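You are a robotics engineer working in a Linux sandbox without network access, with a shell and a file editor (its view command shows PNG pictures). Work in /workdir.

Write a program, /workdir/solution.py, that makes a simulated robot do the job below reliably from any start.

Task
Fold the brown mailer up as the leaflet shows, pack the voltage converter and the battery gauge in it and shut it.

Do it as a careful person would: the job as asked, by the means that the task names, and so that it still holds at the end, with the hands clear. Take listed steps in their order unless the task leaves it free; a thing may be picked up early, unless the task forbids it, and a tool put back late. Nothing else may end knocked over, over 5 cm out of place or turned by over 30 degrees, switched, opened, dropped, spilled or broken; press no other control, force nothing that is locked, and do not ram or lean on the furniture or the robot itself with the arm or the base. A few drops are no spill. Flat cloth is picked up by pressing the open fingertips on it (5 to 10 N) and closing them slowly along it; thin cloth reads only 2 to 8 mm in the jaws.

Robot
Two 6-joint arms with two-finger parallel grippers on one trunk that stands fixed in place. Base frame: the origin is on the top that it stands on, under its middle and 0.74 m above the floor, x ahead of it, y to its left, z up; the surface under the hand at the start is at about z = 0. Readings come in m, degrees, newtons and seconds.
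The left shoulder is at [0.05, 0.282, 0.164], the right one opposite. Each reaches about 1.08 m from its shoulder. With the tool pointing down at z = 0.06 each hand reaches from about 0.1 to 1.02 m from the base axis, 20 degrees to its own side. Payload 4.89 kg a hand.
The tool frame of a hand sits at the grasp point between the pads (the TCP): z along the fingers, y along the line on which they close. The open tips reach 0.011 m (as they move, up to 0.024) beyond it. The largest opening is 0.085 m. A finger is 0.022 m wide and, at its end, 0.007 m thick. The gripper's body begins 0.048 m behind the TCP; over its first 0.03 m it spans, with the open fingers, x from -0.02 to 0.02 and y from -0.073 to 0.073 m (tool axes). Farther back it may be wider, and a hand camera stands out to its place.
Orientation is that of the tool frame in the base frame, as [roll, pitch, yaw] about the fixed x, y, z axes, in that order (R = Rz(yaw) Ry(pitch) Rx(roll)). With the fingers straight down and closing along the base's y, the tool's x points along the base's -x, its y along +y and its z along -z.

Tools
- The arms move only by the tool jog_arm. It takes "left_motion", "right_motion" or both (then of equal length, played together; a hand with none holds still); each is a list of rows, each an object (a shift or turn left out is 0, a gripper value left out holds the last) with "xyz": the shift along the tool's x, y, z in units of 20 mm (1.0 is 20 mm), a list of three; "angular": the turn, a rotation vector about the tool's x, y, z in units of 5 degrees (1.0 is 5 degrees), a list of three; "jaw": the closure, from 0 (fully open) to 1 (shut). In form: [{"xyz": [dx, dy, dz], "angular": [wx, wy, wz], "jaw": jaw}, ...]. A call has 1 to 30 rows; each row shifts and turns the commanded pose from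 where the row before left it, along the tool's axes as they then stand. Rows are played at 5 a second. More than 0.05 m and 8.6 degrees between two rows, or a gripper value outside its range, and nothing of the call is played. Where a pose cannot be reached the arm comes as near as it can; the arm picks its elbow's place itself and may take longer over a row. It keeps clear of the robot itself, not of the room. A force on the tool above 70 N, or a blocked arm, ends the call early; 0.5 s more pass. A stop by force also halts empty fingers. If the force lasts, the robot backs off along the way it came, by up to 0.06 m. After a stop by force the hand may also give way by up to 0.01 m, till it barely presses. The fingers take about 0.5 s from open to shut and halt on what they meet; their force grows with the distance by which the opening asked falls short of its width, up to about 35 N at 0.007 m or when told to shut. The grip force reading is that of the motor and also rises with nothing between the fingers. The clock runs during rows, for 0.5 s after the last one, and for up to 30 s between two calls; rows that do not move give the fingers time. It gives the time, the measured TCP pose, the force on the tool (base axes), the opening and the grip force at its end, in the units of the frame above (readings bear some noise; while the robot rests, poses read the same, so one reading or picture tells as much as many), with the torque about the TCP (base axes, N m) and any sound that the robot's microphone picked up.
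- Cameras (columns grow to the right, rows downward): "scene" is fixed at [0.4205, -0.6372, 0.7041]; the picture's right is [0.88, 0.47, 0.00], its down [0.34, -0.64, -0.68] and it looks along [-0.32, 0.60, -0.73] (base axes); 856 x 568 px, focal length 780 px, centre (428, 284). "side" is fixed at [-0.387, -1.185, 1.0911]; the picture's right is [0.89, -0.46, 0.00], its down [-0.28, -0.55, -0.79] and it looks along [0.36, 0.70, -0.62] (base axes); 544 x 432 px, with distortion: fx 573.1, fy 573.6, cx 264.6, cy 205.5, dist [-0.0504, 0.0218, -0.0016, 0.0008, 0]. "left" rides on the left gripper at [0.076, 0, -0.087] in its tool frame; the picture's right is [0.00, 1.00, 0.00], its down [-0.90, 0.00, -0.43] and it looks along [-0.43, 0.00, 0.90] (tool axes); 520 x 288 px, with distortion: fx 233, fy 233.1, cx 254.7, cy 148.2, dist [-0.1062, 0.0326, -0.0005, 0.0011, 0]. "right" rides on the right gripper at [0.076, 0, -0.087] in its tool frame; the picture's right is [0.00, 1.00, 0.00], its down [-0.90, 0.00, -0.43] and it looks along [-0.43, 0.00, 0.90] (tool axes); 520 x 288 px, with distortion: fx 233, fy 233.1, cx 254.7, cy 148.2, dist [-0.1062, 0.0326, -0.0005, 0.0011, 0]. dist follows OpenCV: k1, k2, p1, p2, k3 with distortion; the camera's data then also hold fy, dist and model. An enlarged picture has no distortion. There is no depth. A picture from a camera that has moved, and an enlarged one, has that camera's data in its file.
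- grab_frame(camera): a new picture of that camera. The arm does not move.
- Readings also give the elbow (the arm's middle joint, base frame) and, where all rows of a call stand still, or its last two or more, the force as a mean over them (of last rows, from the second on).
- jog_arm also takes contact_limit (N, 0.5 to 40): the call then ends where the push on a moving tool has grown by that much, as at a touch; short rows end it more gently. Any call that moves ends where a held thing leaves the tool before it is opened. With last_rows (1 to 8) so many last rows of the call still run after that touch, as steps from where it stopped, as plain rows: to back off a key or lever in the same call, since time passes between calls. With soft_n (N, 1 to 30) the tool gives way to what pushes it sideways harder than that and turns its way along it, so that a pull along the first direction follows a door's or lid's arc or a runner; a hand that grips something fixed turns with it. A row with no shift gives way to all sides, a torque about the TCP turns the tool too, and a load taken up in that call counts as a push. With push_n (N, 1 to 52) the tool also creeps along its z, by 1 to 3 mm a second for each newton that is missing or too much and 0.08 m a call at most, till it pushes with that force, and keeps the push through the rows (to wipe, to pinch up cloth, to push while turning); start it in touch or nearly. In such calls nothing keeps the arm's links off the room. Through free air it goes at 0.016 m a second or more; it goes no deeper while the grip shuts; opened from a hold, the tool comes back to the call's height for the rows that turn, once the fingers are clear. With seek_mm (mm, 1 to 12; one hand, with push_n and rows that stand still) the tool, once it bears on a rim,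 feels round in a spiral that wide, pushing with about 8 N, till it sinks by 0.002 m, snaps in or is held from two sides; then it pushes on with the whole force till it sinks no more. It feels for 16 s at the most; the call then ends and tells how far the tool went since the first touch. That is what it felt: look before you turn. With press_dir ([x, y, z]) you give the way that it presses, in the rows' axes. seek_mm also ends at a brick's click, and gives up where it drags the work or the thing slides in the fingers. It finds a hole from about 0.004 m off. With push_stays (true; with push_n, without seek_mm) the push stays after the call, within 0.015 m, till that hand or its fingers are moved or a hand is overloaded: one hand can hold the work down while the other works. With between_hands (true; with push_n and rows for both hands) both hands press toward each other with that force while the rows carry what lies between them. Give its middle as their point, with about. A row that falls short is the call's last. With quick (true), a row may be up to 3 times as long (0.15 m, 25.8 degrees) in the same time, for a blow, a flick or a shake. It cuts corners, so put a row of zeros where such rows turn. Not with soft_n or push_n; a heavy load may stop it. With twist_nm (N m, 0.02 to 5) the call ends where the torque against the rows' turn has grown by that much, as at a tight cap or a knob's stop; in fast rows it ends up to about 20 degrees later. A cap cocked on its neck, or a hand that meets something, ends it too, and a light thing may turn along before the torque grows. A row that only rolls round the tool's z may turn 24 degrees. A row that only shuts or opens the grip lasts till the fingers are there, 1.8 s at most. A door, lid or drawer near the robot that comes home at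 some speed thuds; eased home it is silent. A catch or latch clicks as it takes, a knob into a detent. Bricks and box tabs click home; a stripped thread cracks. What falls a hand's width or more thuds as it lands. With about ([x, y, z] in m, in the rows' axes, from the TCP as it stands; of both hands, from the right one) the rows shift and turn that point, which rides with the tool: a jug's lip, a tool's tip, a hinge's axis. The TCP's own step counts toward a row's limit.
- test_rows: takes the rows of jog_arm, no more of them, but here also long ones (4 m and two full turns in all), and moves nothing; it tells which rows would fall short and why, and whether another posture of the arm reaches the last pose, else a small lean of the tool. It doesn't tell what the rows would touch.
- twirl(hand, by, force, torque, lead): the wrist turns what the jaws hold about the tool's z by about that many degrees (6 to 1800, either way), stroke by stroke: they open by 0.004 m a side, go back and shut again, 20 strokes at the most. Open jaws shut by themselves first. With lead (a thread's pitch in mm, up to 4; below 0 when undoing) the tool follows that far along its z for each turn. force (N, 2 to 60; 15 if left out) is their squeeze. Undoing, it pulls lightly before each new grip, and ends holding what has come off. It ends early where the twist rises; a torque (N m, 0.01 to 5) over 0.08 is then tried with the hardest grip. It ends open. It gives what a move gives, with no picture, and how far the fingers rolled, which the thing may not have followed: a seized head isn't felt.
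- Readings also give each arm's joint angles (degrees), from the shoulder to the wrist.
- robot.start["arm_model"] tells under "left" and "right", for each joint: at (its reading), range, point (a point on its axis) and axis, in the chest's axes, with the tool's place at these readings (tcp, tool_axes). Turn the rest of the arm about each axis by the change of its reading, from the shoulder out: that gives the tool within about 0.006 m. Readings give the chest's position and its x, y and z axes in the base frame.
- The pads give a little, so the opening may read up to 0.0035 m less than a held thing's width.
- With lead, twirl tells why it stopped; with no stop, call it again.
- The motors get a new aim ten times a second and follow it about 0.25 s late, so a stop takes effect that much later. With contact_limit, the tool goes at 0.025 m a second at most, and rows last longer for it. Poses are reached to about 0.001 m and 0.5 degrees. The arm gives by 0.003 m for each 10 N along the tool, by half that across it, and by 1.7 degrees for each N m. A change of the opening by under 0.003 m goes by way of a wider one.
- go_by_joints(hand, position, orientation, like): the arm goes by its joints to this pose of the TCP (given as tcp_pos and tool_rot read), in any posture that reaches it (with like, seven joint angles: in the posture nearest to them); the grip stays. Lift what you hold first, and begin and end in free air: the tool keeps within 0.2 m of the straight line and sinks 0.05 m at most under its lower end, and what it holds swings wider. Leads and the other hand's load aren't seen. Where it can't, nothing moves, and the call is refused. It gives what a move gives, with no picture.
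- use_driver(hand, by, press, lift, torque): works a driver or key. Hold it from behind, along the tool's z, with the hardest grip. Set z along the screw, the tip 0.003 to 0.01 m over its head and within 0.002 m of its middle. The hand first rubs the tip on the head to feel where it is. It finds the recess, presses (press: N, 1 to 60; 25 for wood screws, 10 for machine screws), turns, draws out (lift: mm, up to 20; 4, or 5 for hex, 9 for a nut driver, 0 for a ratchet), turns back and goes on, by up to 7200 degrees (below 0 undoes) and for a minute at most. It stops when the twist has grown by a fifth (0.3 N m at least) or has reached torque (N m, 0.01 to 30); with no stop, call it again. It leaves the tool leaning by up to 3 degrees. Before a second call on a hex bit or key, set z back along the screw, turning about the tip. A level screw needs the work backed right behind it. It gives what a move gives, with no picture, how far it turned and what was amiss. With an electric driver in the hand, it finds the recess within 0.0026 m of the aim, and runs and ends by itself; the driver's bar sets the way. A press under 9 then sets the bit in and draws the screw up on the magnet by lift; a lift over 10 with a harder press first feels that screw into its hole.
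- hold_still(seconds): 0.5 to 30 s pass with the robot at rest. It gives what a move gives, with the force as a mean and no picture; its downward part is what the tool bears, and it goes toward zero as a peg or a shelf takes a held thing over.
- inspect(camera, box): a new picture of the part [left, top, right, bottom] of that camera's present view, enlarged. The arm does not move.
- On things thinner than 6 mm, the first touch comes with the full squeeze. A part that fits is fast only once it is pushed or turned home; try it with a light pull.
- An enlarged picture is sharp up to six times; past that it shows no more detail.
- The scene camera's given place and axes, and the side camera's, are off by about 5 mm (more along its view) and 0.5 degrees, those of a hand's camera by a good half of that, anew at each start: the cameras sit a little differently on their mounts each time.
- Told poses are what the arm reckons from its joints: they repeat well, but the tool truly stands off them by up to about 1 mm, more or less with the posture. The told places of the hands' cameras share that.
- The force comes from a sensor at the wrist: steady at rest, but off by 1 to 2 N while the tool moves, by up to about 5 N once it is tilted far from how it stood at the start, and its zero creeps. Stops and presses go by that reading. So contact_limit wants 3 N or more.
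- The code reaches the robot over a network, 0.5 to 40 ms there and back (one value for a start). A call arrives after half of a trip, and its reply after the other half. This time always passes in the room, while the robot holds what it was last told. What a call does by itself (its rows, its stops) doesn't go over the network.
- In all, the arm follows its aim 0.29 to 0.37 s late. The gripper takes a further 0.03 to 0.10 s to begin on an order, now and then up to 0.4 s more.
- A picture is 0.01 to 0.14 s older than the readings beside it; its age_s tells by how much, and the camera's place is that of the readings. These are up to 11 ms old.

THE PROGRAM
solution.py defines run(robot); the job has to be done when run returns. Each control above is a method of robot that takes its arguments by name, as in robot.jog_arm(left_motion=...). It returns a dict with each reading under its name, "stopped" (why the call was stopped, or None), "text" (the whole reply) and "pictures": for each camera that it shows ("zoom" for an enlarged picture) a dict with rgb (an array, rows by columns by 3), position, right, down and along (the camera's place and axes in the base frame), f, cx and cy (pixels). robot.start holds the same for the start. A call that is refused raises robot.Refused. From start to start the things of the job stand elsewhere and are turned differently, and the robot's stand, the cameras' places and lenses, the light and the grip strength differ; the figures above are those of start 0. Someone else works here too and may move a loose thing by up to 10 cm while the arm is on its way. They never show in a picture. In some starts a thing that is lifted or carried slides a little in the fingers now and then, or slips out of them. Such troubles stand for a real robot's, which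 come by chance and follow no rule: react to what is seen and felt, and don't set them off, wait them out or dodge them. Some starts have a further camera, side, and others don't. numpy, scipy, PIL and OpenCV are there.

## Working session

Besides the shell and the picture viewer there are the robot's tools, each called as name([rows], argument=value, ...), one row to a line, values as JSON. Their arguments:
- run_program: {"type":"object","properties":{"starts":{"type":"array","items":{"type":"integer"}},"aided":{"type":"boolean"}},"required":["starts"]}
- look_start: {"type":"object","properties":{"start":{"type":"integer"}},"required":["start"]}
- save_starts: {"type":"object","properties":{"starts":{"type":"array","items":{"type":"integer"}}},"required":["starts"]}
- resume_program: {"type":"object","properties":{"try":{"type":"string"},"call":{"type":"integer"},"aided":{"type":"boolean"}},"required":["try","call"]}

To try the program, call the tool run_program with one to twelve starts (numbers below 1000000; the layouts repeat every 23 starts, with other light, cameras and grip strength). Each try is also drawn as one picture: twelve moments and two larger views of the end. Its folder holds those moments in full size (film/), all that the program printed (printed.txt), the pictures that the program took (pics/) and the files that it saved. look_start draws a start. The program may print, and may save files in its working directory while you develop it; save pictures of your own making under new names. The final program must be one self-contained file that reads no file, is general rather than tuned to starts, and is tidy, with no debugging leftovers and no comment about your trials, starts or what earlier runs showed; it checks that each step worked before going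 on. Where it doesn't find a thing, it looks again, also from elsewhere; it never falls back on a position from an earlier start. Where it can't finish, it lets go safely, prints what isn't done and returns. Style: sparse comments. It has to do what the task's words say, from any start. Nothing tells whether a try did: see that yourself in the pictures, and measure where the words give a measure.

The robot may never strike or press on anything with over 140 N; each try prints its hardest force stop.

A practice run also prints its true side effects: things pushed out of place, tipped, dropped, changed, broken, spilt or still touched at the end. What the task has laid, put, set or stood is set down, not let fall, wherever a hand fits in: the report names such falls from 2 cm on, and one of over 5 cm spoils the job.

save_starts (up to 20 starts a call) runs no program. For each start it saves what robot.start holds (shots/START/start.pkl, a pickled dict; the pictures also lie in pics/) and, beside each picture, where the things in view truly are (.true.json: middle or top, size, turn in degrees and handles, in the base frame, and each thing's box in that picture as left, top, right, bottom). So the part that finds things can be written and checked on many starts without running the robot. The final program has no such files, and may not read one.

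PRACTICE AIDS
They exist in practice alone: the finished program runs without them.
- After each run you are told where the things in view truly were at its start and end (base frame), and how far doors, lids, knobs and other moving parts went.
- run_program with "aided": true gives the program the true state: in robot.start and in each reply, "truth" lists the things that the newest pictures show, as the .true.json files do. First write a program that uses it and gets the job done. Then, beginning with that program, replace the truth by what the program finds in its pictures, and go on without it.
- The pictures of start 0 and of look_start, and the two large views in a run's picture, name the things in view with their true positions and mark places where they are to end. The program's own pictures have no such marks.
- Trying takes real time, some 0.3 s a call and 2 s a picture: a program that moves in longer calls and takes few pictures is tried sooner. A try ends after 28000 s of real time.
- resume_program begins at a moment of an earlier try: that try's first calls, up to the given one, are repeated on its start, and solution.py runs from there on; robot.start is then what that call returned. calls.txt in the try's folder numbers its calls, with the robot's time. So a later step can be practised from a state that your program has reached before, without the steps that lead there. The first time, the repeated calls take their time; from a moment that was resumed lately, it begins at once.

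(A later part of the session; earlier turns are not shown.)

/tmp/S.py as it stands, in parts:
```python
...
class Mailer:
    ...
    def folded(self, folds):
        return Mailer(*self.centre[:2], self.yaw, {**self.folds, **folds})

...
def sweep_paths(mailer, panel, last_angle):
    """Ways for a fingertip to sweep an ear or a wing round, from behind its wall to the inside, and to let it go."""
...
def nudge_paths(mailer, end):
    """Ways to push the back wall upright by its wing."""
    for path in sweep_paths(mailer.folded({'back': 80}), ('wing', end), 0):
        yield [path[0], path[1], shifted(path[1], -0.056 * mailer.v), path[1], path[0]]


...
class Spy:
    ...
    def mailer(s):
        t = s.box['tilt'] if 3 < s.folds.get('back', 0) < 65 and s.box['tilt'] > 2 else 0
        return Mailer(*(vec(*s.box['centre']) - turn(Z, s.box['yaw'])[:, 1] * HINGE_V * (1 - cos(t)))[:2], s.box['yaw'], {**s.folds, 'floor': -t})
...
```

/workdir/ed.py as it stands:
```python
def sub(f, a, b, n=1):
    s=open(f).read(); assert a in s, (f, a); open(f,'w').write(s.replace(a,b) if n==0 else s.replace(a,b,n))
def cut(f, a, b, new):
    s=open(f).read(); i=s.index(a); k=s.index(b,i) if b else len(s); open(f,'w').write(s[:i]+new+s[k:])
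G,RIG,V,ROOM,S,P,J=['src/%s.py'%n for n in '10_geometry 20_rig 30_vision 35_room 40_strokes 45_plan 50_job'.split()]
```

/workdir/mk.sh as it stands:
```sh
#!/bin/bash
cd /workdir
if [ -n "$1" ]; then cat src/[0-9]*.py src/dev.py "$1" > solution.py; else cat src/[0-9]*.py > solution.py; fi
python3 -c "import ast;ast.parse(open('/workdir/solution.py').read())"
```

```bash
cd /workdir; sed -n 1,280p src/50_job.py
```

```text
# ---- the job

MIDDLE = vec(0.2, 0, 0)
SEEN = 0.13  # the least agreement of the pictures with a mailer that is where it is thought to be
STANDS_OUT = 0.4  # the least contrast of a thing with what is round it


def scan(name, *limits):
    return [{name: angle} for angle in np.arange(*limits)]


def walls(end, *angles):
    return {(name, end): angle for name, angle in zip(WALL, angles)}


class Hands:
    """Looking, and the small moves that all steps share."""

    def __init__(self, robot):
        self.robot, self.rig = robot, Rig(robot)
        self.mounts = {hand: np.zeros(6) for hand in SIDE}
        self.mailer, self.bench, self.fixed, self.things = None, None, NOTHING, {}
        self.load, self.shunned, self.doubted = None, [], None

    def room(self, without=None):
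        return np.vstack([self.fixed] + [thing.balls(0.009, 0.011) for thing in self.things.values() if thing is not without])

    def obstacles(self):
        return np.vstack([self.room(), self.mailer.balls() if self.mailer else NOTHING])

    def travel(self, hand, pose):
        self.rig.travel(hand, pose, self.obstacles(), self.load)

    def park(self, hand):
        if np.linalg.norm(self.rig.aim[hand][0] - REST[hand][0]) > 0.01:
            self.travel(hand, REST[hand])

    def snap(self, hand):
        picture = self.robot.grab_frame(camera=hand)['pictures'][hand]
        return View(hand, picture, np.vstack([POST, ARM_FEET, *(all_balls(h, [self.rig.aim[h]]) for h in SIDE)]), self.mounts)

    def look(self, hand, target, side, distance=0.36, tilts=(22, 8, 35)):
        """A picture of a point, from as near to the given side as the hand can get; None if it cannot."""
        hard, bodies = self.obstacles(), self.rig.bodies(OTHER[hand])
        for roll, tilt in itertools.product((0, 30, -30, 60, -60, 90, -90, 135, -135, 180), tilts):
            pose = viewpoint(target, distance, turn(Z, roll) @ unit(side), tilt)
            if clearance(hand, [pose], hard, bodies) > 0.02 and self.rig.route(hand, pose, hard, tries=0):
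                self.travel(hand, pose)
                return self.snap(hand)
        return None

    def look_round(self, target, side, **options):
        views = []
        for hand, s in SIDE.items():
            views.append(self.look(hand, target, side + 0.8 * s * Y, **options))
            self.park(hand)
        return [view for view in views if view]

    def overview(self):
        views = []
        for hand, s in SIDE.items():
            for x, y, tilt in (0.2, 0.2, 0), (0.24, 0, 0), (0, 0.12, -28):
                pose = viewpoint(vec(x, y * s, 0), 0.47, -X, tilt)
                if self.rig.route(hand, pose, self.obstacles(), tries=0):
                    self.travel(hand, pose)
                    views.append(self.snap(hand))
            self.park(hand)
        return views

    def survey(self):
        paths = {}
        for hand, pose in self.rig.aim.items():
            up = shifted(pose, max(0, 0.34 - pose[0][2]) * Z)
            paths[hand] = through([pose] + around_shoulder(hand, [up] + between(up, REST[hand], 0.03), 0))
        if not self.rig.play(paths):
            raise Trouble('the hands were stopped on their way from the start')
        views = self.overview()
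        blank = search_mailer(views, Mailer(*MIDDLE[:2], 0), (0.22, 0.32), np.arange(-180, 180, 2.5))
        views += self.look_round(blank.at(0, 0.04, 0), X)
        self.mailer = refine(views, blank, calibrate=list(SIDE), windows=(5, 4, 3, 2, 2))
        if agreement(views, self.mailer) < SEEN:
            raise Trouble('the flat mailer is not in sight')
        self.bench = Bench(views)
        self.fixed = np.vstack([self.bench.leaflet_balls(), self.bench.tray.balls(0.006, 0.006, hollow=True) if self.bench.tray else NOTHING])
        self.things = {thing.size: thing for score, thing in self.bench.find_things(views, self.mailer, SIZES) if score > STANDS_OUT}

    def locate(self, scans=(), views=None):
        """Finds the mailer anew, and the angles of the creases named in scans."""
        for side in (-self.mailer.v, -self.mailer.v, self.mailer.u, -self.mailer.u, self.mailer.v):
            views = views or self.look_round(self.mailer.at(0, 0.02, 0.03), side)
            if views:
                found = find_mailer(views, self.mailer, scans)
                if agreement(views, found) < SEEN + 0.03:
                    found = find_mailer(views, found, scans, swing=180)
                if agreement(views, found) >= SEEN:
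                    before, self.mailer = self.mailer, found
                    if found.near(before, 0.015, 10):
                        return views
            views = None
        raise Trouble('the mailer is not in sight')

    def approach(self, hand, pose):
        """Goes to a pose over the mailer and makes sure that it still lies there."""
        self.travel(hand, pose)
        self.confirm(hand)

    def confirm(self, hand):
        if self.doubted and self.doubted.near(self.mailer, 0.004, 2):
            self.doubted = None
            return
        views = [self.snap(hand)]
        found = find_mailer(views, self.mailer)
        if agreement(views, found) < 0.6 * SEEN or not found.near(self.mailer, 0.006, 4):
            self.doubted = self.mailer
            raise Trouble('the mailer does not lie where it was')

    def hold_down(self, hand, path, force):
        self.rig.move(hand, path[1])
        if not self.rig.touch(hand, -0.016 * Z):
            raise Trouble('nothing under the hand that should hold the mailer down')
        self.rig.press(hand, force)

    def pinch(self, hand, path):
        self.rig.move(hand, path[1], step=0.006, contact_limit=12)
        self.rig.grip(hand, 1)
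        if not 0.001 < self.rig.opening(hand) < 0.006:
            raise Trouble('the fingers did not close on the card')

    def draw_back(self, hand, distance=0.055):
        """Lets go of what the hand pinches or presses on."""
        rig = self.rig
        if rig.aim[hand][2] > 0.9 and rig.opening(hand) > 0.001:
            rig.grip(hand, jaw_for(0.03))
        rig.move(hand, shifted(rig.aim[hand], -distance * rig.aim[hand][1][:, 2]), step=0.02)
        rig.resync(hand)

    def clear_off(self):
        """Takes both hands away from the mailer."""
        for hand in SIDE:
            if gap(hand_balls([self.rig.aim[hand]]), self.obstacles()) < 0.008:
                self.draw_back(hand)
        for hand in sorted(SIDE, key=lambda h: not self.rig.route(h, REST[h], self.obstacles(), tries=0)):
            self.park(hand)

    def arrange(self, make_works):
        """Slides the mailer to where one of the works can be done: (work, leading hand, paths)."""
        for need in (GOOD - 0.003, FAIR, FAIR, FAIR, 0):
            works, room = list(make_works(self.mailer)), self.room()
            best = not any(self.mailer.near(place, 0.03, 20) for place in self.shunned) and best_work(works, self.mailer, room, self.bench, 0, 0.02)
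            if best and best[0] >= min(need, best[1].most - 0.002):
                break
            move = find_place(works, self.mailer, room, self.bench, best[0] + 0.002 if best else FAIR, self.shunned)
            if not move:
                break
            self.slide(*move)
            best = None
        if not best:
            raise Trouble('the hands find no room to work')
        return best[1:]

    def slide(self, place, hand, path):
        self.approach(hand, path[0])
        if self.mailer.folds['front'] > 45:
            self.pinch(hand, path)
            self.mailer = place
            self.rig.move(hand, *path[2:], step=0.015, swing=4, carrying=True)
        else:
            self.hold_down(hand, path, 15)
            self.mailer = place
            level = [shifted(pose, self.rig.aim[hand][0] - path[2][0]) for pose in path[3:]]
            self.rig.move(hand, *level, step=0.008, swing=3, push_n=15, press_dir=(path[2][1].T @ -Z).tolist())
            self.rig.resync(hand)
        self.draw_back(hand)
        self.locate()


class Job(Hands):
    def __init__(self, robot):
        super().__init__(robot)
        self.packed, self.counted = {}, False

    def angle(self, name):
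        return self.mailer.folds[name]

    def open_ends(self):
        return [end for end in (1, -1) if self.angle(('outer', end)) < 80]

    def expect(self, folds):
        self.mailer = self.mailer.folded(folds)

    def settled_force(self, hand, path):
        self.rig.play({hand: path + path[-1:] * 2})
        return self.rig.force(hand)

    def pry(self, hand, pose):
        """Raises the flat front wall by rubbing a fingertip up its edge, pressed toward the crease."""
        rig, out, R = self.rig, -self.mailer.v, pose[1]
        hinge = self.mailer.at(self.mailer.local(pose[0])[0], -HINGE_V, CARD / 2)
        self.travel(hand, pose)
        ground = rig.aim[hand][0][2] - reach_of(1) if rig.touch(hand, -0.012 * Z, step=0.0015) else 0
        if rig.force(OTHER[hand])[2] < 20:
            rig.press(OTHER[hand], 32)
        zero = self.settled_force(hand, [(vec(*pose[0][:2], ground + 0.0008 + reach_of(1)), R, 1)])
        if not rig.touch(hand, -0.016 * out, step=0.001):
            raise Trouble("the finger did not meet the front wall's edge")
        tip = rig.aim[hand][0] + R @ tip_corner(R, 1, -out) - hinge
        radius, low = tip @ out, np.degrees(np.arctan2(tip[2], tip @ out))
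        force, done = self.settled_force(hand, [rig.aim[hand]]) - zero, 0
        for angle in (0, 0, 8, 16, 26, 38, 50):
            radius -= np.clip((12.5 - force @ (cos(done) * out + sin(done) * Z)) / 3500, -0.002, 0.003)
            arc = [tip_at(hinge + radius * (cos(a) * out + sin(a) * Z), R, -out) for a in np.linspace(done, angle, 4) + low]
            force, done = self.settled_force(hand, arc) - zero, angle
            if angle and np.linalg.norm(force) < 3:
                raise Trouble("the finger lost the front wall's edge")
        rig.move(hand, shifted(rig.aim[hand], 0.028 * out), step=0.005)
        self.expect({'front': 17})

    def fold_front(self):
        _, hand, (press, pry, stroke) = self.arrange(front_works)
        self.approach(OTHER[hand], press[0])
        self.hold_down(OTHER[hand], press, 32)
        if self.angle('front') < 14:
            self.pry(hand, pry[0])
        self.travel(hand, stroke[0])
        self.rig.move(hand, *stroke, step=0.01)
        self.expect({'front': 77})
        self.rig.wait(10)
        self.rig.move(hand, *stroke[:9:-1], shifted(stroke[9], -0.02 * self.mailer.v))

    def crease_back(self):
        """With the back wall held down, lifts the floor by the front wall, so that the lid then stands off the table."""
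        _, hand, (swing, press) = self.arrange(crease_works)
        self.approach(hand, swing[0])
        self.pinch(hand, swing)
        self.travel(OTHER[hand], press[0])
        self.hold_down(OTHER[hand], press, 25)
        self.rig.move(hand, *swing[2:], step=0.01, swing=4)
        self.rig.wait(2)
        self.rig.move(hand, *swing[:5:-1], step=0.01, swing=4)
        self.expect(tipped(21))

    def fold_back(self):
        _, hand, (stroke, press) = self.arrange(back_works)
        self.approach(OTHER[hand], press[0])
        self.hold_down(OTHER[hand], press, 35)
        self.expect({'floor': 0})
        self.travel(hand, stroke[0])
        self.rig.move(hand, *stroke[:7], step=0.012)
        self.rig.move(hand, *stroke[7:37], step=0.02)
        self.expect({'back': 94, 'front': 69, ('back ear', 1): -33, ('back ear', -1): -33})
        self.rig.move(hand, *stroke[37:46], step=0.004)
        self.rig.wait(20)
        self.rig.move(hand, *stroke[46:])

    def sweep(self, hand, panel, path, rest):
        self.travel(hand, path[0])
        self.rig.move(hand, *path[:-9], step=0.01)
        self.expect({panel: rest})
        self.rig.wait(4)
        self.rig.move(hand, *path[-9:])

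    def hold_front(self, hand, path):
        self.approach(hand, path[0])
        self.pinch(hand, path)
        self.rig.move(hand, path[3])
        self.expect({'front': 89, 'back': min(91, self.angle('back'))})

    def close_end(self):
        """Folds both ears in, rolls the end panel over them and presses its tab home."""
        work, hand, (hold, roll, *sweeps, nudge, seat) = self.arrange(lambda mailer: end_works(mailer, self.open_ends()))
        rig, helper, end = self.rig, OTHER[hand], work.end
        ears = loose_ears(self.mailer, end)
        self.hold_front(helper, hold)
        for ear, path in zip(ears, sweeps):
            self.sweep(hand, ear, path, 88)
        # A back wall that leans outward would lift its ear into the way of the rolled wall.
        self.travel(hand, nudge[0])
        rig.move(hand, *nudge[1:], step=0.008)
```

```bash
cd /workdir; sed -n 281,600p src/50_job.py; cat src/dev.py e.py dry.py
```

```text
        self.expect({'back': 88})
        view = ears and self.look(hand, self.mailer.at(end * EAR_U, 0, 0.04), -self.mailer.v, distance=0.3)
        if view:
            self.mailer = fit_mailer([view], self.mailer, [scan(ear, -40, 110, 5) for ear in ears])
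        if any(self.angle(ear) < 68 for ear in ears):
            raise Trouble('an ear is not folded in')
        self.travel(hand, roll[0])
        clicks = rig.clicks
        rig.move(helper, hold[4], swing=3)
        rig.move(hand, roll[1], step=0.015)
        rig.move(helper, hold[3], swing=2)
        rig.move(hand, *roll[1:], step=0.008)
        self.expect(walls(end, 51, 35, 71))
        locked = any(self.lock_tab(hand, roll[-4:], clicks) for _ in range(2))
        self.draw_back(hand, 0.06)
        if not locked:
            raise Trouble("the wall's tab did not click home")
        self.expect({**walls(end, 90, 85, 95), ('front ear', end): 90, ('back ear', end): 90})
        self.travel(hand, seat[0])
        rig.move(hand, seat[1])
        rig.touch(hand, -0.014 * Z, force=12, step=0.001)
        self.draw_back(hand, 0.03)

    def lock_tab(self, hand, closing, clicks):
        """Strokes down the rolled wall with a light squeeze, which draws the inner wall's tab into its slot."""
        rig = self.rig
        if rig.aim[hand][0][2] < closing[-1][0][2] - 0.002:
            rig.grip(hand, closing[0][2])
            rig.move(hand, *closing, step=0.008)
        rig.grip(hand, jaw_for(0.0055), 3)
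        for _ in range(8):
            if rig.clicks == clicks and rig.force(hand)[2] < 42:
                rig.play({hand: [shifted(rig.aim[hand], -0.003 * Z)] * 2})
        rig.move(hand, shifted(rig.aim[hand], (rig.measured(hand)[0][2] - rig.aim[hand][0][2]) * Z), step=0.003)
        return rig.clicks > clicks

    def end_scans(self):
        scans = []
        for end in self.open_ends():
            curls = itertools.product(range(0, 61, 10), ((0, 0), (15, 25), (35, 71)))
            scans.append([walls(end, outer, *curl) for outer, curl in curls] + [walls(end, 90, 85, 95)])
            scans += [scan((name, end), -40, 110, 5) for name in ('front ear', 'back ear')]
        return scans

    def bend_wing(self):
        ends = [end for end in (1, -1) if self.angle(('wing', end)) < 87]
        work, hand, (hold, path) = self.arrange(lambda mailer: wing_works(mailer, ends))
        self.hold_front(OTHER[hand], hold)
        self.sweep(hand, ('wing', work.end), path, 93)

    def bend_flap(self):
        _, hand, (hold, path) = self.arrange(flap_works)
        self.hold_front(OTHER[hand], hold)
        self.travel(hand, path[0])
        self.pinch(hand, path)
        self.rig.move(hand, *path[2:])
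        self.expect({'flap': 39})
        self.rig.wait(3)
        self.rig.move(hand, *path[-2:-10:-1])
        self.draw_back(hand)

    def shut_lid(self):
        _, hand, (stroke, press, square) = self.arrange(shut_works)
        self.approach(OTHER[hand], press[0])
        self.hold_down(OTHER[hand], press, 30)
        self.travel(hand, stroke[0])
        for first in range(0, len(stroke), 4):
            if not self.rig.go(hand, *stroke[first:first + 4], step=0.005, contact_limit=25):
                self.rig.move(hand, *stroke[first::-1])
                raise Trouble('the lid jams')
        self.expect({'lid': 89, 'flap': 90})
        self.rig.touch(hand, -0.012 * Z, force=12)
        self.rig.wait(2)
        self.draw_back(hand)
        self.travel(hand, square[0])
        self.rig.move(hand, square[1])
        self.rig.touch(hand, square[2][0] - square[1][0], force=5, step=0.0015)
        self.rig.move(hand, square[0])

    def transfers(self, thing, spots, height, hands=tuple(SIDE), enough=0.001):
        """The ways to take a block to one of the spots: (room, hand, grip, spot)."""
        hard = np.vstack([self.room(thing), self.mailer.balls()])
        hard = hard[hard[:, 2] > 0.004] - GIVE
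        for hand, grip in itertools.product(hands, thing_grips(thing)):
            room = clearance(hand, grip, hard, PARKED[OTHER[hand]], enough=enough)
            for spot in spots if room >= enough else ():
                free = min(room, clearance(hand, set_down(grip[1], thing, spot, height), hard, PARKED[OTHER[hand]], enough=enough))
                if free >= enough:
                    yield min(free, 0.015), hand, grip, spot

    def carry_thing(self, thing, spots, height):
        """Takes a block to the best of the spots and returns that spot."""
        rig = self.rig
        way = max(self.transfers(thing, spots, height), key=lambda way: way[0], default=None)
        if way is None:
            raise Trouble('no hand can take the thing there')
        _, hand, grip, spot = way
        self.travel(hand, grip[0])
        self.check_thing(hand, thing)
        held = self.grasp(hand, thing, grip[1])
        balls = thing.balls(0.009, 0.01)
        self.load = np.column_stack([(balls[:, :3] - held[0]) @ held[1], balls[:, 3]])
        over, down = [(*pose[:2], 1.0) for pose in set_down(held, thing, spot, height)]
        try:
            rig.move(hand, (*grip[0][:2], 1.0), step=0.02, carrying=True)
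            self.travel(hand, over)
            if self.in_mailer(spot):
                self.confirm(hand)
            if rig.go(hand, shifted(down, 0.012 * Z), step=0.005, contact_limit=6, carrying=True):
                rig.touch(hand, -0.02 * Z, force=4, step=0.0015)
            if rig.opening(hand) < 0.01:
                raise Trouble('the thing slipped from the fingers')
            if rig.aim[hand][0][2] > down[0][2] + 0.028:
                raise Trouble('the thing met something on its way down')
        except Trouble:
            if rig.opening(hand) > 0.01:
                rig.move(hand, shifted(rig.aim[hand], 0.03 * Z), carrying=True)
                self.travel(hand, (*grip[0][:2], 1.0))
                rig.touch(hand, held[0] - grip[0][0] - 0.008 * Z, force=4, step=0.003)
            raise
        finally:
            rig.grip(hand, jaw_for(rig.opening(hand) + 0.009))
            self.load = None
            rig.move(hand, shifted(rig.aim[hand], max(0, over[0][2] - rig.aim[hand][0][2]) * Z), step=0.02)
        return spot

    def check_thing(self, hand, thing):
        """Makes sure from close by that a block still lies where it did, unless it has only just been found."""
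        counted, self.counted = self.counted, False
        (score, seen), = self.bench.find_things([self.snap(hand)], self.mailer, [thing.size], thing.centre, (0.06, 0.06), 0.001)
        self.note_thing(thing, seen, score)
        shift = abs((seen.centre - thing.centre) @ turn(Z, thing.yaw))
        if not counted and (score < STANDS_OUT or shift[0] > 0.01 or shift[1] > 0.005 or abs(wrap(seen.yaw - thing.yaw, 180)) > 12):
            del self.things[thing.size]
            raise Trouble('a thing does not lie where it was')

    def grasp(self, hand, thing, pose):
        rig = self.rig
        del self.things[thing.size]
        rig.move(hand, shifted(pose, 0.022 * Z), step=0.005, contact_limit=10)
        if rig.touch(hand, -0.022 * Z, force=5):
            if rig.aim[hand][0][2] > pose[0][2] + 0.008:
                rig.move(hand, shifted(pose, 0.06 * Z))
                raise Trouble('a finger came down on the thing')
            rig.move(hand, shifted(rig.aim[hand], 0.002 * Z))
        held = rig.aim[hand]
        rig.grip(hand, 1)
        if not 0.012 < rig.opening(hand) < 0.045:
            rig.grip(hand, pose[2])
            rig.move(hand, shifted(pose, 0.06 * Z))
            raise Trouble('the fingers did not close on the thing')
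        return held

    def note_thing(self, thing, seen, score):
        pass

    def in_mailer(self, thing):
        u, v, _ = self.mailer.local(thing.centre)
        return not self.open_ends() and abs(u) < HINGE_U and abs(v) < HINGE_V

    def take_stock(self):
        """Searches for the things that are not accounted for; packed holds how far along the mailer those in it lie."""
        def near():
            return self.locate(views=self.look_round(self.mailer.at(0, 0, 0.01), -self.mailer.v, tilts=(8, 0, 22)))

        views = []
        for search in (near, self.overview):
            if len(self.things) + len(self.packed) == 2:
                return
            views += search()
            for score, thing in self.bench.find_things(views, self.mailer, SIZES):
                if score > STANDS_OUT and thing.size not in (*self.things, *self.packed):
                    if self.in_mailer(thing):
                        self.packed[thing.size] = self.mailer.local(thing.centre)[0]
                    elif search is not near:
                        self.things[thing.size], self.counted = thing, True
        if len(self.things) + len(self.packed) < 2:
            raise Trouble('the converter or the gauge is not in sight')

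    def in_the_way(self):
        card, tray = self.mailer.balls(), self.bench.tray
        return [thing for thing in self.things.values() if not (tray and tray.covers(thing.centre))
                and (np.linalg.norm(thing.centre - MIDDLE) < 0.215 or gap(thing.balls(0.009, 0.009), card) < 0.025)]

    def clear_place(self):
        self.take_stock()
        if self.in_the_way():
            self.put_aside(self.in_the_way()[0])

    def put_aside(self, thing):
        others = np.vstack([self.room(thing), self.mailer.balls(), POST, ARM_FEET])
        grid = itertools.product(np.arange(0.1, 0.36, 0.02), np.sign(thing.centre[1]) * np.arange(0.2, 0.37, 0.02), range(0, 360, 45))
        spots = [Block((x, y), yaw, thing.length, thing.width) for x, y, yaw in grid if self.bench.holds(vec(x, y), 0.05)]
        spots = [spot for spot in spots if np.linalg.norm(spot.centre - MIDDLE) > 0.23 and gap(spot.balls(0.009, 0.009, 0.02), others) > 0.02]
        spots.sort(key=lambda spot: np.linalg.norm(spot.centre - vec(0.27, np.sign(spot.centre[1]) * 0.3, 0)))
        self.things[thing.size] = self.carry_thing(thing, spots[:40], 0.04)

    def pack(self):
        self.take_stock()
        if not self.things:
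            return
        thing, ends = self.things[max(self.things)], [-np.copysign(1, u) for u in self.packed.values()] or [1, -1]

        def works(mailer):
            hard = self.room(thing) - GIVE
            for hand in SIDE:
                grips = [grip[1] for grip in thing_grips(thing) if clearance(hand, grip, hard, PARKED[OTHER[hand]]) > GOOD]
                paths = [set_down(grip, thing, slot, 0.08) for grip in grips for slot in slots(mailer, thing, ends)]
                if paths:
                    yield Work(mailer, 0, [Step(True, paths, mailer.balls(without=['floor']))], hands=[hand])

        if max((work.most for work in works(self.mailer)), default=0) < FAIR:
            return self.put_aside(thing)
        self.arrange(works)
        self.carry_thing(thing, slots(self.mailer, thing, ends), 0.08)

    def steps(self):
        """In order: what is to be done, how, whether it is done, and the creases to read afterwards."""
        wings = ('wing', 1), ('wing', -1)
        backs = [tipped(angle) for angle in np.arange(0, 40, 1.5)] + [{'back': angle, 'floor': 0} for angle in np.arange(26, 106, 2)]
        return [('clearing the work place', self.clear_place, lambda: len(self.things) == 2 and not self.in_the_way(), None),
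                ('folding the front wall', self.fold_front, lambda: self.angle('front') > 62, lambda: [scan('front', 0, 100, 4)]),
                ('creasing the back wall', self.crease_back, lambda: self.angle('back') > 10, lambda: [backs]),
                ('folding the back wall', self.fold_back, lambda: self.angle('back') > 82, lambda: [backs, scan('front', 55, 92, 3)]),
                ('rolling the ends', self.close_end, lambda: not self.open_ends(), self.end_scans),
                ('packing', self.pack, lambda: len(self.packed) == 2, None),
                ('bending the wings', self.bend_wing, lambda: min(map(self.angle, wings)) > 86, lambda: [scan(wing, 0, 110, 4) for wing in wings]),
                ('bending the tuck flap', self.bend_flap, lambda: self.angle('flap') > 25, lambda: [scan('flap', -24, 70, 4)]),
                ('shutting the lid', self.shut_lid, lambda: self.angle('lid') > 80, lambda: [scan('lid', 0, 94, 2)])]

    def do(self, name, step, done, scans):
        self.shunned = []
        for _ in range(8):
            if done():
                return
            failed = False
            try:
                step()
            except Trouble as trouble:
                print(f'{name}: {trouble}')
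                self.shunned += [self.mailer] * isinstance(trouble, Cramped)
                failed = True
            self.clear_off()
            if scans or failed:
                self.locate(scans() if scans else ())
        if not done():
            raise Trouble(f'{name} did not work')


def run(robot):
    job = Job(robot)
    steps = job.steps()
    try:
        job.survey()
        while steps:
            job.do(*steps[0])
            del steps[0]
        print('The mailer is folded, packed and shut.')
    except (Trouble, robot.Refused) as trouble:
        print(f"Stopped, since {trouble}. Not done: {', '.join(step[0] for step in steps)}.")
        with contextlib.suppress(Trouble, robot.Refused):
            job.clear_off()


# ======== dev only
import time, pickle
QUIET = True
np.set_printoptions(precision=4, suppress=True, linewidth=160)
def tname(n):
    w = n[13:].split()
    s = {'left': -1, 'right': 1}.get(w[0])
    rest = ' '.join(w[1:] if s else w)
    key = {'front wall': 'front', 'back wall': 'back', 'lid': 'lid', 'tuck flap': 'flap', 'outer wall': 'outer', 'wall top': 'top', 'inner wall': 'inner', 'lid wing': 'wing'}.get(rest, rest)
    return (key, s) if s else key
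def short(k): return k if isinstance(k, str) else ''.join(w[0] for w in k[0].split()) + '+-'[k[1] < 0]
class Spy:
    """robot proxy that keeps the newest truth"""
    def __init__(s, robot):
        s._r = robot; s.start = robot.start; s.Refused = robot.Refused; s.truth = robot.start.get('truth', []); s.folds = {}; s.n = 0; s.box = None
        s._take(robot.start)
    def _take(s, r):
        if r.get('truth'):
            s.truth = r['truth']
            for t in s.truth:
                if t['name'] == 'brown mailer': s.box = t
                elif 'now' in t and t['name'].startswith('brown mailer'): s.folds[tname(t['name'])] = t['now']
    def __getattr__(s, name):
        def f(**kw):
            r = getattr(s._r, name)(**kw); s.n += 1; s._take(r)
            if r.get('stopped') and not (kw.get('contact_limit', 99) < 10 and 'changed by' in r['stopped']): print('   [%d] stop: %s' % (s.n, r['stopped'][11:75]))
            if name != 'grab_frame' and s.box:
                m = s.mailer()
                with open('trace.txt', 'a') as o:
                    print(s.n, '%.0f' % r['time'], name[0], ' '.join('%s=%s' % (k[:9], v if not isinstance(v, list) else len(v)) for k, v in kw.items() if k != 'press_dir').replace('left_moti', 'L').replace('right_mot', 'R'), 'STOP' * bool(r.get('stopped')),
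                          *['| %s %s o%.1f F%s' % (h[0], (m.local(vec(*r[h + '_tcp_pos'])) * 1000).round(1).tolist(), r[h + '_opening'] * 1000, (vec(*r[h + '_force']) @ m.R).round(1).tolist()) for h in SIDE if r[h + '_tcp_pos'][2] < .33],
                          '| box', *s.box['centre'], s.box['yaw'], s.box['tilt'], ' '.join('%s=%.0f' % (short(k), v) for k, v in s.folds.items() if abs(v) > 1.5), file=o)
            if name == 'jog_arm':
                extra = [l for l in r['text'].split('\n') if not l.startswith(('time', 'left_', 'right_', 'chest', 'left joints', 'right joints', 'stopped'))]
                extra = [l for l in extra if not l.startswith('stopped') and 'the commanded pose' not in l and 'stops so far' not in l]
                if extra: print('   [%d]' % s.n, str(extra)[:200])
            return r
        return f
    def mailer(s):
        t = s.box['tilt'] if 3 < s.folds.get('back', 0) < 65 and s.box['tilt'] > 2 else 0
        return Mailer(*(vec(*s.box['centre']) - turn(Z, s.box['yaw'])[:, 1] * HINGE_V * (1 - cos(t)))[:2], s.box['yaw'], {**s.folds, 'floor': -t})
    def thing(s, name): return next((t for t in s.truth if t['name'] == name), None)
def tell(rig, tag, *cams):
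    s = rig.robot
    for c in cams: s.grab_frame(camera=c)
    m = s.mailer()
    print('[%d] t=%.0f %s' % (s.n, rig.reading['time'], tag), s.box['centre'], s.box['yaw'], 'tilt', s.box['tilt'], ' '.join('%s=%.0f' % (short(k), v) for k, v in s.folds.items() if abs(v) > 1.5 and not (isinstance(k, tuple) and k[0] != 'wing' and abs(v - 90) < 7 and QUIET)),
          '|', *['%s F%s' % (h[0], (rig.force(h) @ m.R).round(1)) for h in SIDE])
    return m


def why(hand, path, hard, bodies=NOTHING):
    up, lo, slack = arm_balls(hand, path); own = hand_balls(path)
    apart = np.linalg.norm(own[:, PADS:, None, :3] - up[:, None, :, :3], axis=3) - own[:, PADS:, None, 3] - up[:, None, :, 3]
    x, y, z, r = np.hstack([own[:, PADS:], lo, up]).T
    t = {'reach': slack, 'self': apart.min(), 'table': (z - r).min() + .01, 'behind': (x - r).min() + ELBOW_ROOM[0], 'beside': ELBOW_ROOM[1] - (abs(y) + r).max()}
    for n, p in (('hand', own), ('lower', lo), ('upper', up)):
        for k, b in (('post', POST), ('room', hard), ('other', bodies)): t[n + '-' + k] = gap(p, b)
    n = min(t, key=t.get); return '%s %.0f' % (n, t[n] * 1000)
def explain(works, room, place=None):
    for w in works:
        for h in w.hands:
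            pl = place or w.mailer; out = []
            for st in w.steps:
                who = h if st.leading else OTHER[h]; hard = np.vstack([room, placed(st.tall, w.mailer, pl)])
                P = [[carried(p, w.mailer, pl) for p in sampled(path)] for path in st.paths]
                k = int(np.argmax([min(r, clearance(who, p, hard)) for r, p in zip(st.rooms, P)]))
                out.append('%s#%d card %.0f %s' % (who[0], k, st.rooms[k] * 1000, why(who, P[k], hard)))
            print('  end', w.end, 'space %.0f' % (1000 * gap(placed(w.space, w.mailer, pl), np.vstack([room, POST]))), ' ; '.join(out))
import sys, traceback
HELP = False
_run = run
def fs(folds, ref=None, tol=0):
    return ' '.join('%s=%.0f' % (short(k), v) for k, v in folds.items() if (abs(v - ref[k]) > tol if ref else abs(v) > 1.5))
class Dev(Job):
    n = 0
    def log(s, *a): print('[%d] t=%.0f' % (s.robot.n, s.rig.reading['time']), *a, flush=True)
    def truth(s): return s.robot.mailer() if s.robot.box else None
    def err(s, m):
        t = s.truth()
        return (*(t.local(m.centre)[:2] * 1000), wrap(m.yaw - t.yaw)) if t else (0, 0, 0)
    def dump(s, tag, views, prior, **more):
        t = s.truth(); s.n += 1
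        pickle.dump(dict(tag=tag, views=[(v.name, {**v.picture, 'rgb': cv2.imencode('.png', v.rgb)[1]}, v.aims) for v in views], mounts={k: v.copy() for k, v in s.mounts.items()},
                         prior=prior and (*prior.centre[:2], prior.yaw, prior.folds), truth=t and (*t.centre[:2], t.yaw, t.folds), wood=s.bench and s.bench.wood, **more), open('d%02d_%s.pkl' % (s.n, tag), 'wb'))
    def snap(s, hand):
        v = Job.snap(s, hand); v.aims = dict(s.rig.aim); s.recent = (getattr(s, 'recent', []) + [v])[-8:]; return v
    def survey(s):
        Job.survey(s); b = s.bench
        s.dump('survey', s.recent, s.mailer, bench=dict(wood=b.wood, depth=b.depth, leaflet=b.leaflet), tray=b.tray and (b.tray.centre, b.tray.yaw, b.tray.length, b.tray.width), things=[(t.centre, t.yaw, t.length, t.width) for t in s.things.values()])
        s.log('survey err %.1f %.1f %.1f' % s.err(s.mailer), 'agree %.2f' % agreement(s.recent, s.mailer), 'leaf', np.round(b.leaflet, 2), b.depth, 'things', len(s.things))
    def locate(s, scans=(), views=None):
        prior = s.mailer
        try: views = Job.locate(s, scans, views)
        except Trouble as e:
            s.log('LOCATE FAILED'); s.dump('locate', s.recent, prior, scans=scans); raise
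        s.dump('locate', views, prior, scans=scans)
        t = s.truth(); m = s.mailer
        if not t: s.log('  seen', m.centre[:2], '%.0f' % m.yaw, 'agree %.2f' % agreement(views, m), fs(m.folds, prior.folds, 2)); return views
        e = s.err(m); bad = max(map(abs, e)) > 3; T = {k: v for k, v in t.folds.items() if isinstance(k, str) or k[0] not in WALL or k[1] in s.open_ends() or k[0] == 'outer'}
        s.log('  seen err %.1f %.1f %.1f' % e, 'BAD' * bool(bad), 'moved %.0f %.0f %.0f' % s.err(prior), 'agree %.2f' % agreement(views, m), '| true', fs(T, prior.folds, 5), '| est', fs({k: m.folds[k] for k in T}, T, 6))
        return views
    def confirm(s, hand):
        prior = s.mailer; n = s.robot.n
        try: Job.confirm(s, hand)
        finally:
            e = s.err(prior)
            if s.robot.n > n: s.dump('confirm', s.recent[-1:], prior)
            if max(map(abs, e)) > 4: s.log('  confirm: truly off %.1f %.1f %.1f' % e)
    def slide(s, place, hand, path):
        s.log('  slide', hand, place.centre[:2], place.yaw); Job.slide(s, place, hand, path)
    def arrange(s, f):
        t = time.process_time(); w, h, p = Job.arrange(s, f)
        s.log('  plan', h, w.end, 'room %.0f' % (1000 * w.choose(h, s.mailer, s.room(), s.bench, -1, .02)[0]), [[q is k for q in st.paths].index(True) for st, k in zip(w.steps, p)], 'cpu %.0f' % (time.process_time() - t)); return w, h, p
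    def note_thing(s, thing, seen, score):
        T = [t for t in s.robot.truth if t['name'] in ('voltage converter', 'battery gauge')]
        s.dump('thing', s.recent[-1:], s.mailer, thing=(thing.centre, thing.yaw, thing.length, thing.width), true=T)
        f = lambda b: b and T and min(((np.linalg.norm(b.centre[:2] - t['centre'][:2]).round(4), ((b.centre[:2] - t['centre'][:2]) @ turn(Z, t['yaw'])[:2, :2] * 1000).round().astype(int).tolist(), round(wrap(b.yaw - t['yaw'], 180))) for t in T))[1:]
        s.log('  thing', f(thing), 'close %.2f' % score, f(seen))
    def take_stock(s):
        n = s.robot.n
        try: Job.take_stock(s)
        finally:
            if s.robot.n > n:
                s.dump('stock', s.recent, s.mailer); s.log('  stock', [t.centre[:2].round(3).tolist() for t in s.things.values()], [round(u * 1000) for u in s.packed.values()])
    def do(s, name, step, done, scans):
        def logged():
            s.log(name); step()
        Job.do(s, name, logged, done, scans)
def run(robot):
    out = sys.stdout; sys.stdout = open('log.txt', 'w')
    robot = Spy(robot); job = Dev(robot)
    try:
        job.survey()
        for step in job.steps(): job.do(*step)
        msg = 'DONE'
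    except Exception as e:
        print(' < '.join('%s:%d' % (x.name, x.lineno) for x in traceback.extract_tb(e.__traceback__)[::-1][:5])); msg = 'FAIL %r' % e
    t = job.truth(); job.log(msg, t and fs(t.folds)); sys.stdout = out; print(msg)
"""offline dry run on the surveyed benches: no pictures, nominal folds"""
import sys, traceback
exec(open('/workdir/solution.py').read())
from fake import Fake
B=pickle.load(open('benches.pkl','rb'))
L=pickle.load(open('layouts.pkl','rb'))
fit_mailer=lambda v,m,s:m
class Dry(Job):
    def snap(s,hand): return None
    def confirm(s,hand): pass
    def look(s,hand,*a,**k):
        s.snap=lambda h:1; r=Job.look(s,hand,*a,**k)
        if not r: s.out.append('NOLOOK')
        return r
    def locate(s,scans=(),views=None): views or s.look_round(s.mailer.at(0,.02,.03),-s.mailer.v)
    def take_stock(s): pass
    def lock_tab(s,*a): return True
    def pry(s,hand,pose): s.travel(hand,pose)
    def pinch(s,hand,path): s.rig.move(hand,path[1]); s.rig.grip(hand,1)
    def slide(s,place,hand,path):
        s.out.append('->%s(%.0f,%.0f,%.0f)'%(hand[0],*place.centre[:2]*100,place.yaw)); s.rig.press=lambda *a:0; Job.slide(s,place,hand,path)
    def arrange(s,f):
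        w,h,p=Job.arrange(s,f); r=w.choose(h,s.mailer,s.room(),s.bench,-1,.02)[0]
        s.out.append('%s%s%.0f'%(h[0].upper(),'-0+'[w.end+1],r*1000)); return w,h,p
    def carry_thing(s,thing,spots,height):
        way=max(s.transfers(thing,spots,height),key=lambda w:w[0],default=None)
        if way is None: raise Trouble('no transfer')
        r,hand,grip,spot=way; s.travel(hand,grip[0]); b=thing.balls(.009,.01); del s.things[thing.size]
        s.load=np.column_stack([(b[:,:3]-grip[1][0])@grip[1][1],b[:,3]]); s.travel(hand,set_down(grip[1],thing,spot,height)[0]); s.load=None
        if s.in_mailer(spot): s.packed[thing.size]=s.mailer.local(spot.centre)[0]
        s.out.append('[%s%.0f (%.0f,%.0f)]'%(hand[0],r*1000,*spot.centre[:2]*100)); return spot
def dry(n):
    f=Fake(n); j=Dry(f); o=B[n]; j.out=[]; t=time.time()
    for h in SIDE: f.put(h,REST[h])
    j.rig=Rig(f); j.rig.touch=lambda hand,shift,**k: j.rig.go(hand,shifted(j.rig.aim[hand],shift*.5))
    go=j.rig.go; j.rig.go=lambda *a,contact_limit=None,**k: go(*a,**k)
    op=j.rig.opening; j.rig.opening=lambda h: .0095 if j.rig.aim[h][2]==1 and abs(abs(j.mailer.local(j.rig.aim[h][0])[0])-.085)<.006 else op(h)
    j.mailer=Mailer(*o['m']); j.bench=b=Bench.__new__(Bench); b.__dict__.update(o['bench']); b.tray=Block(*o['tray'])
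    j.fixed=np.vstack([b.leaflet_balls(),b.tray.balls(.006,.006,hollow=True)]); j.things={z:Block(L[n][k][:2],L[n][k][3],*z) for z,k in zip(SIZES,('voltage converter','battery gauge'))}
    try:
        for name,step,done,scans in j.steps():
            j.out.append('| '+name.split()[0][:2]+name.split()[-1][:2])
            while not done():
                step(); j.clear_off()
                if scans: j.locate()
    except Trouble as e: j.out.append('FAIL '+str(e)+' @'+'<'.join(x.name for x in traceback.extract_tb(e.__traceback__)[::-1][1:4]))
    print(n,'(%.0f,%.0f,%.0f)'%(o['m'][0]*100,o['m'][1]*100,o['m'][2]),*j.out,'cpu %.0f t %.0f'%(time.time()-t,f.t),flush=True)
    return j
if __name__=='__main__':
    for n in map(int,sys.argv[1:]): dry(n)
```

```bash
cd /workdir; python3 - <<'E'
from ed import *
sub(S,"sweep_paths(mailer.folded({'back': 80}), ('wing', end), 0)","sweep_paths(mailer.folded({'back': 80}), ('wing', end), 90)")
E
./mk.sh e0.py; cp solution.py /tmp/S.py; export OMP_NUM_THREADS=1; (timeout 550 python3 dry.py 0 2 3 5 6 8 > a.txt 2>&1 &  timeout 550 python3 dry.py 10 13 14 16 20 21 > b.txt 2>&1; wait); cat a.txt b.txt
```

```text
0 (15,13,-64) | clpl [l15 (30,-34)] | fowa ->l(20,9,-9) R012 | crwa ->l(20,8,-29) L-17 | fowa R+14 | roen ->l(25,19,81) R-16 ->l(33,17,251) R+18 | papa R06 FAIL no transfer @pack<dry cpu 137 t 606
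2 (16,-8,74) | clpl | fowa L020 | crwa L+17 | fowa ->l(24,-6,189) L-12 | roen ->l(24,-6,234) L-14 ->r(24,6,319) R+14 | papa [l3 (26,30)] R07 [r7 (26,4)] R06 [r6 (22,8)] | bewi R+19 ->r(25,6,359) L-14 | befl L+13 | shli FAIL the hands find no room to work @arrange<shut_lid<dry cpu 159 t 813
3 (23,-2,69) | clpl [l15 (28,28)] | fowa R020 | crwa ->l(27,-3,44) L+20 | fowa ->l(25,-14,14) L+17 | roen ->l(32,-14,89) L+15 ->l(27,-8,229) L-13 | papa L07 [l7 (25,-10)] [l15 (26,30)] L06 [l6 (29,-6)] | bewi L-20 ->l(26,-1,269) R+20 | befl R+13 | shli FAIL the hands find no room to work @arrange<shut_lid<dry cpu 184 t 828
10 (20,-8,76) | clpl | fowa R020 | crwa L+20 | fowa ->l(24,-5,246) R+20 | roen ->l(24,-1,236) L-15 ->r(23,4,311) R+18 | papa L06 [l6 (22,6)] ->r(23,6,321) L06 [l6 (25,4)] | bewi R+19 ->l(23,2,346) L-16 | befl ->l(21,-2,351) L+13 | shli FAIL the hands find no room to work @arrange<shut_lid<dry cpu 113 t 844
13 (15,-16,55) | clpl [l15 (26,30)] | fowa ->r(23,-17,95) R020 | crwa ->l(23,-5,140) L-15 | fowa ->l(23,4,230) L-20 | roen ->l(22,-13,200) NOLOOK L-12 FAIL the right hand finds no free way @travel<approach<hold_front cpu 86 t 366
14 (28,-8,88) | clpl [l15 (26,30)] | fowa L020 | crwa R-20 | fowa ->l(32,-11,83) R-18 | roen L+12 ->l(32,13,83) R-15 | papa L07 [l7 (31,11)] L06 FAIL no transfer @pack<dry cpu 41 t 538
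16 (14,8,-101) | clpl [l15 (30,-32)] | fowa ->l(30,5,-76) L020 | crwa ->r(18,3,-31) R+18 | fowa ->l(18,7,-16) R+9 | roen FAIL the hands find no room to work @arrange<close_end<dry cpu 133 t 346
20 (18,-10,58) | clpl | fowa R020 | crwa L+19 | fowa ->l(28,-13,-2) L+20 | roen ->l(29,-11,73) L+15 ->l(24,-4,223) L-15 | papa R07 [r7 (22,-6)] [l15 (28,30)] L06 [l6 (26,-2)] | bewi L-19 ->l(26,2,203) R+20 | befl ->l(27,3,178) R-14 | shli FAIL the hands find no room to work @arrange<shut_lid<dry cpu 164 t 836
```

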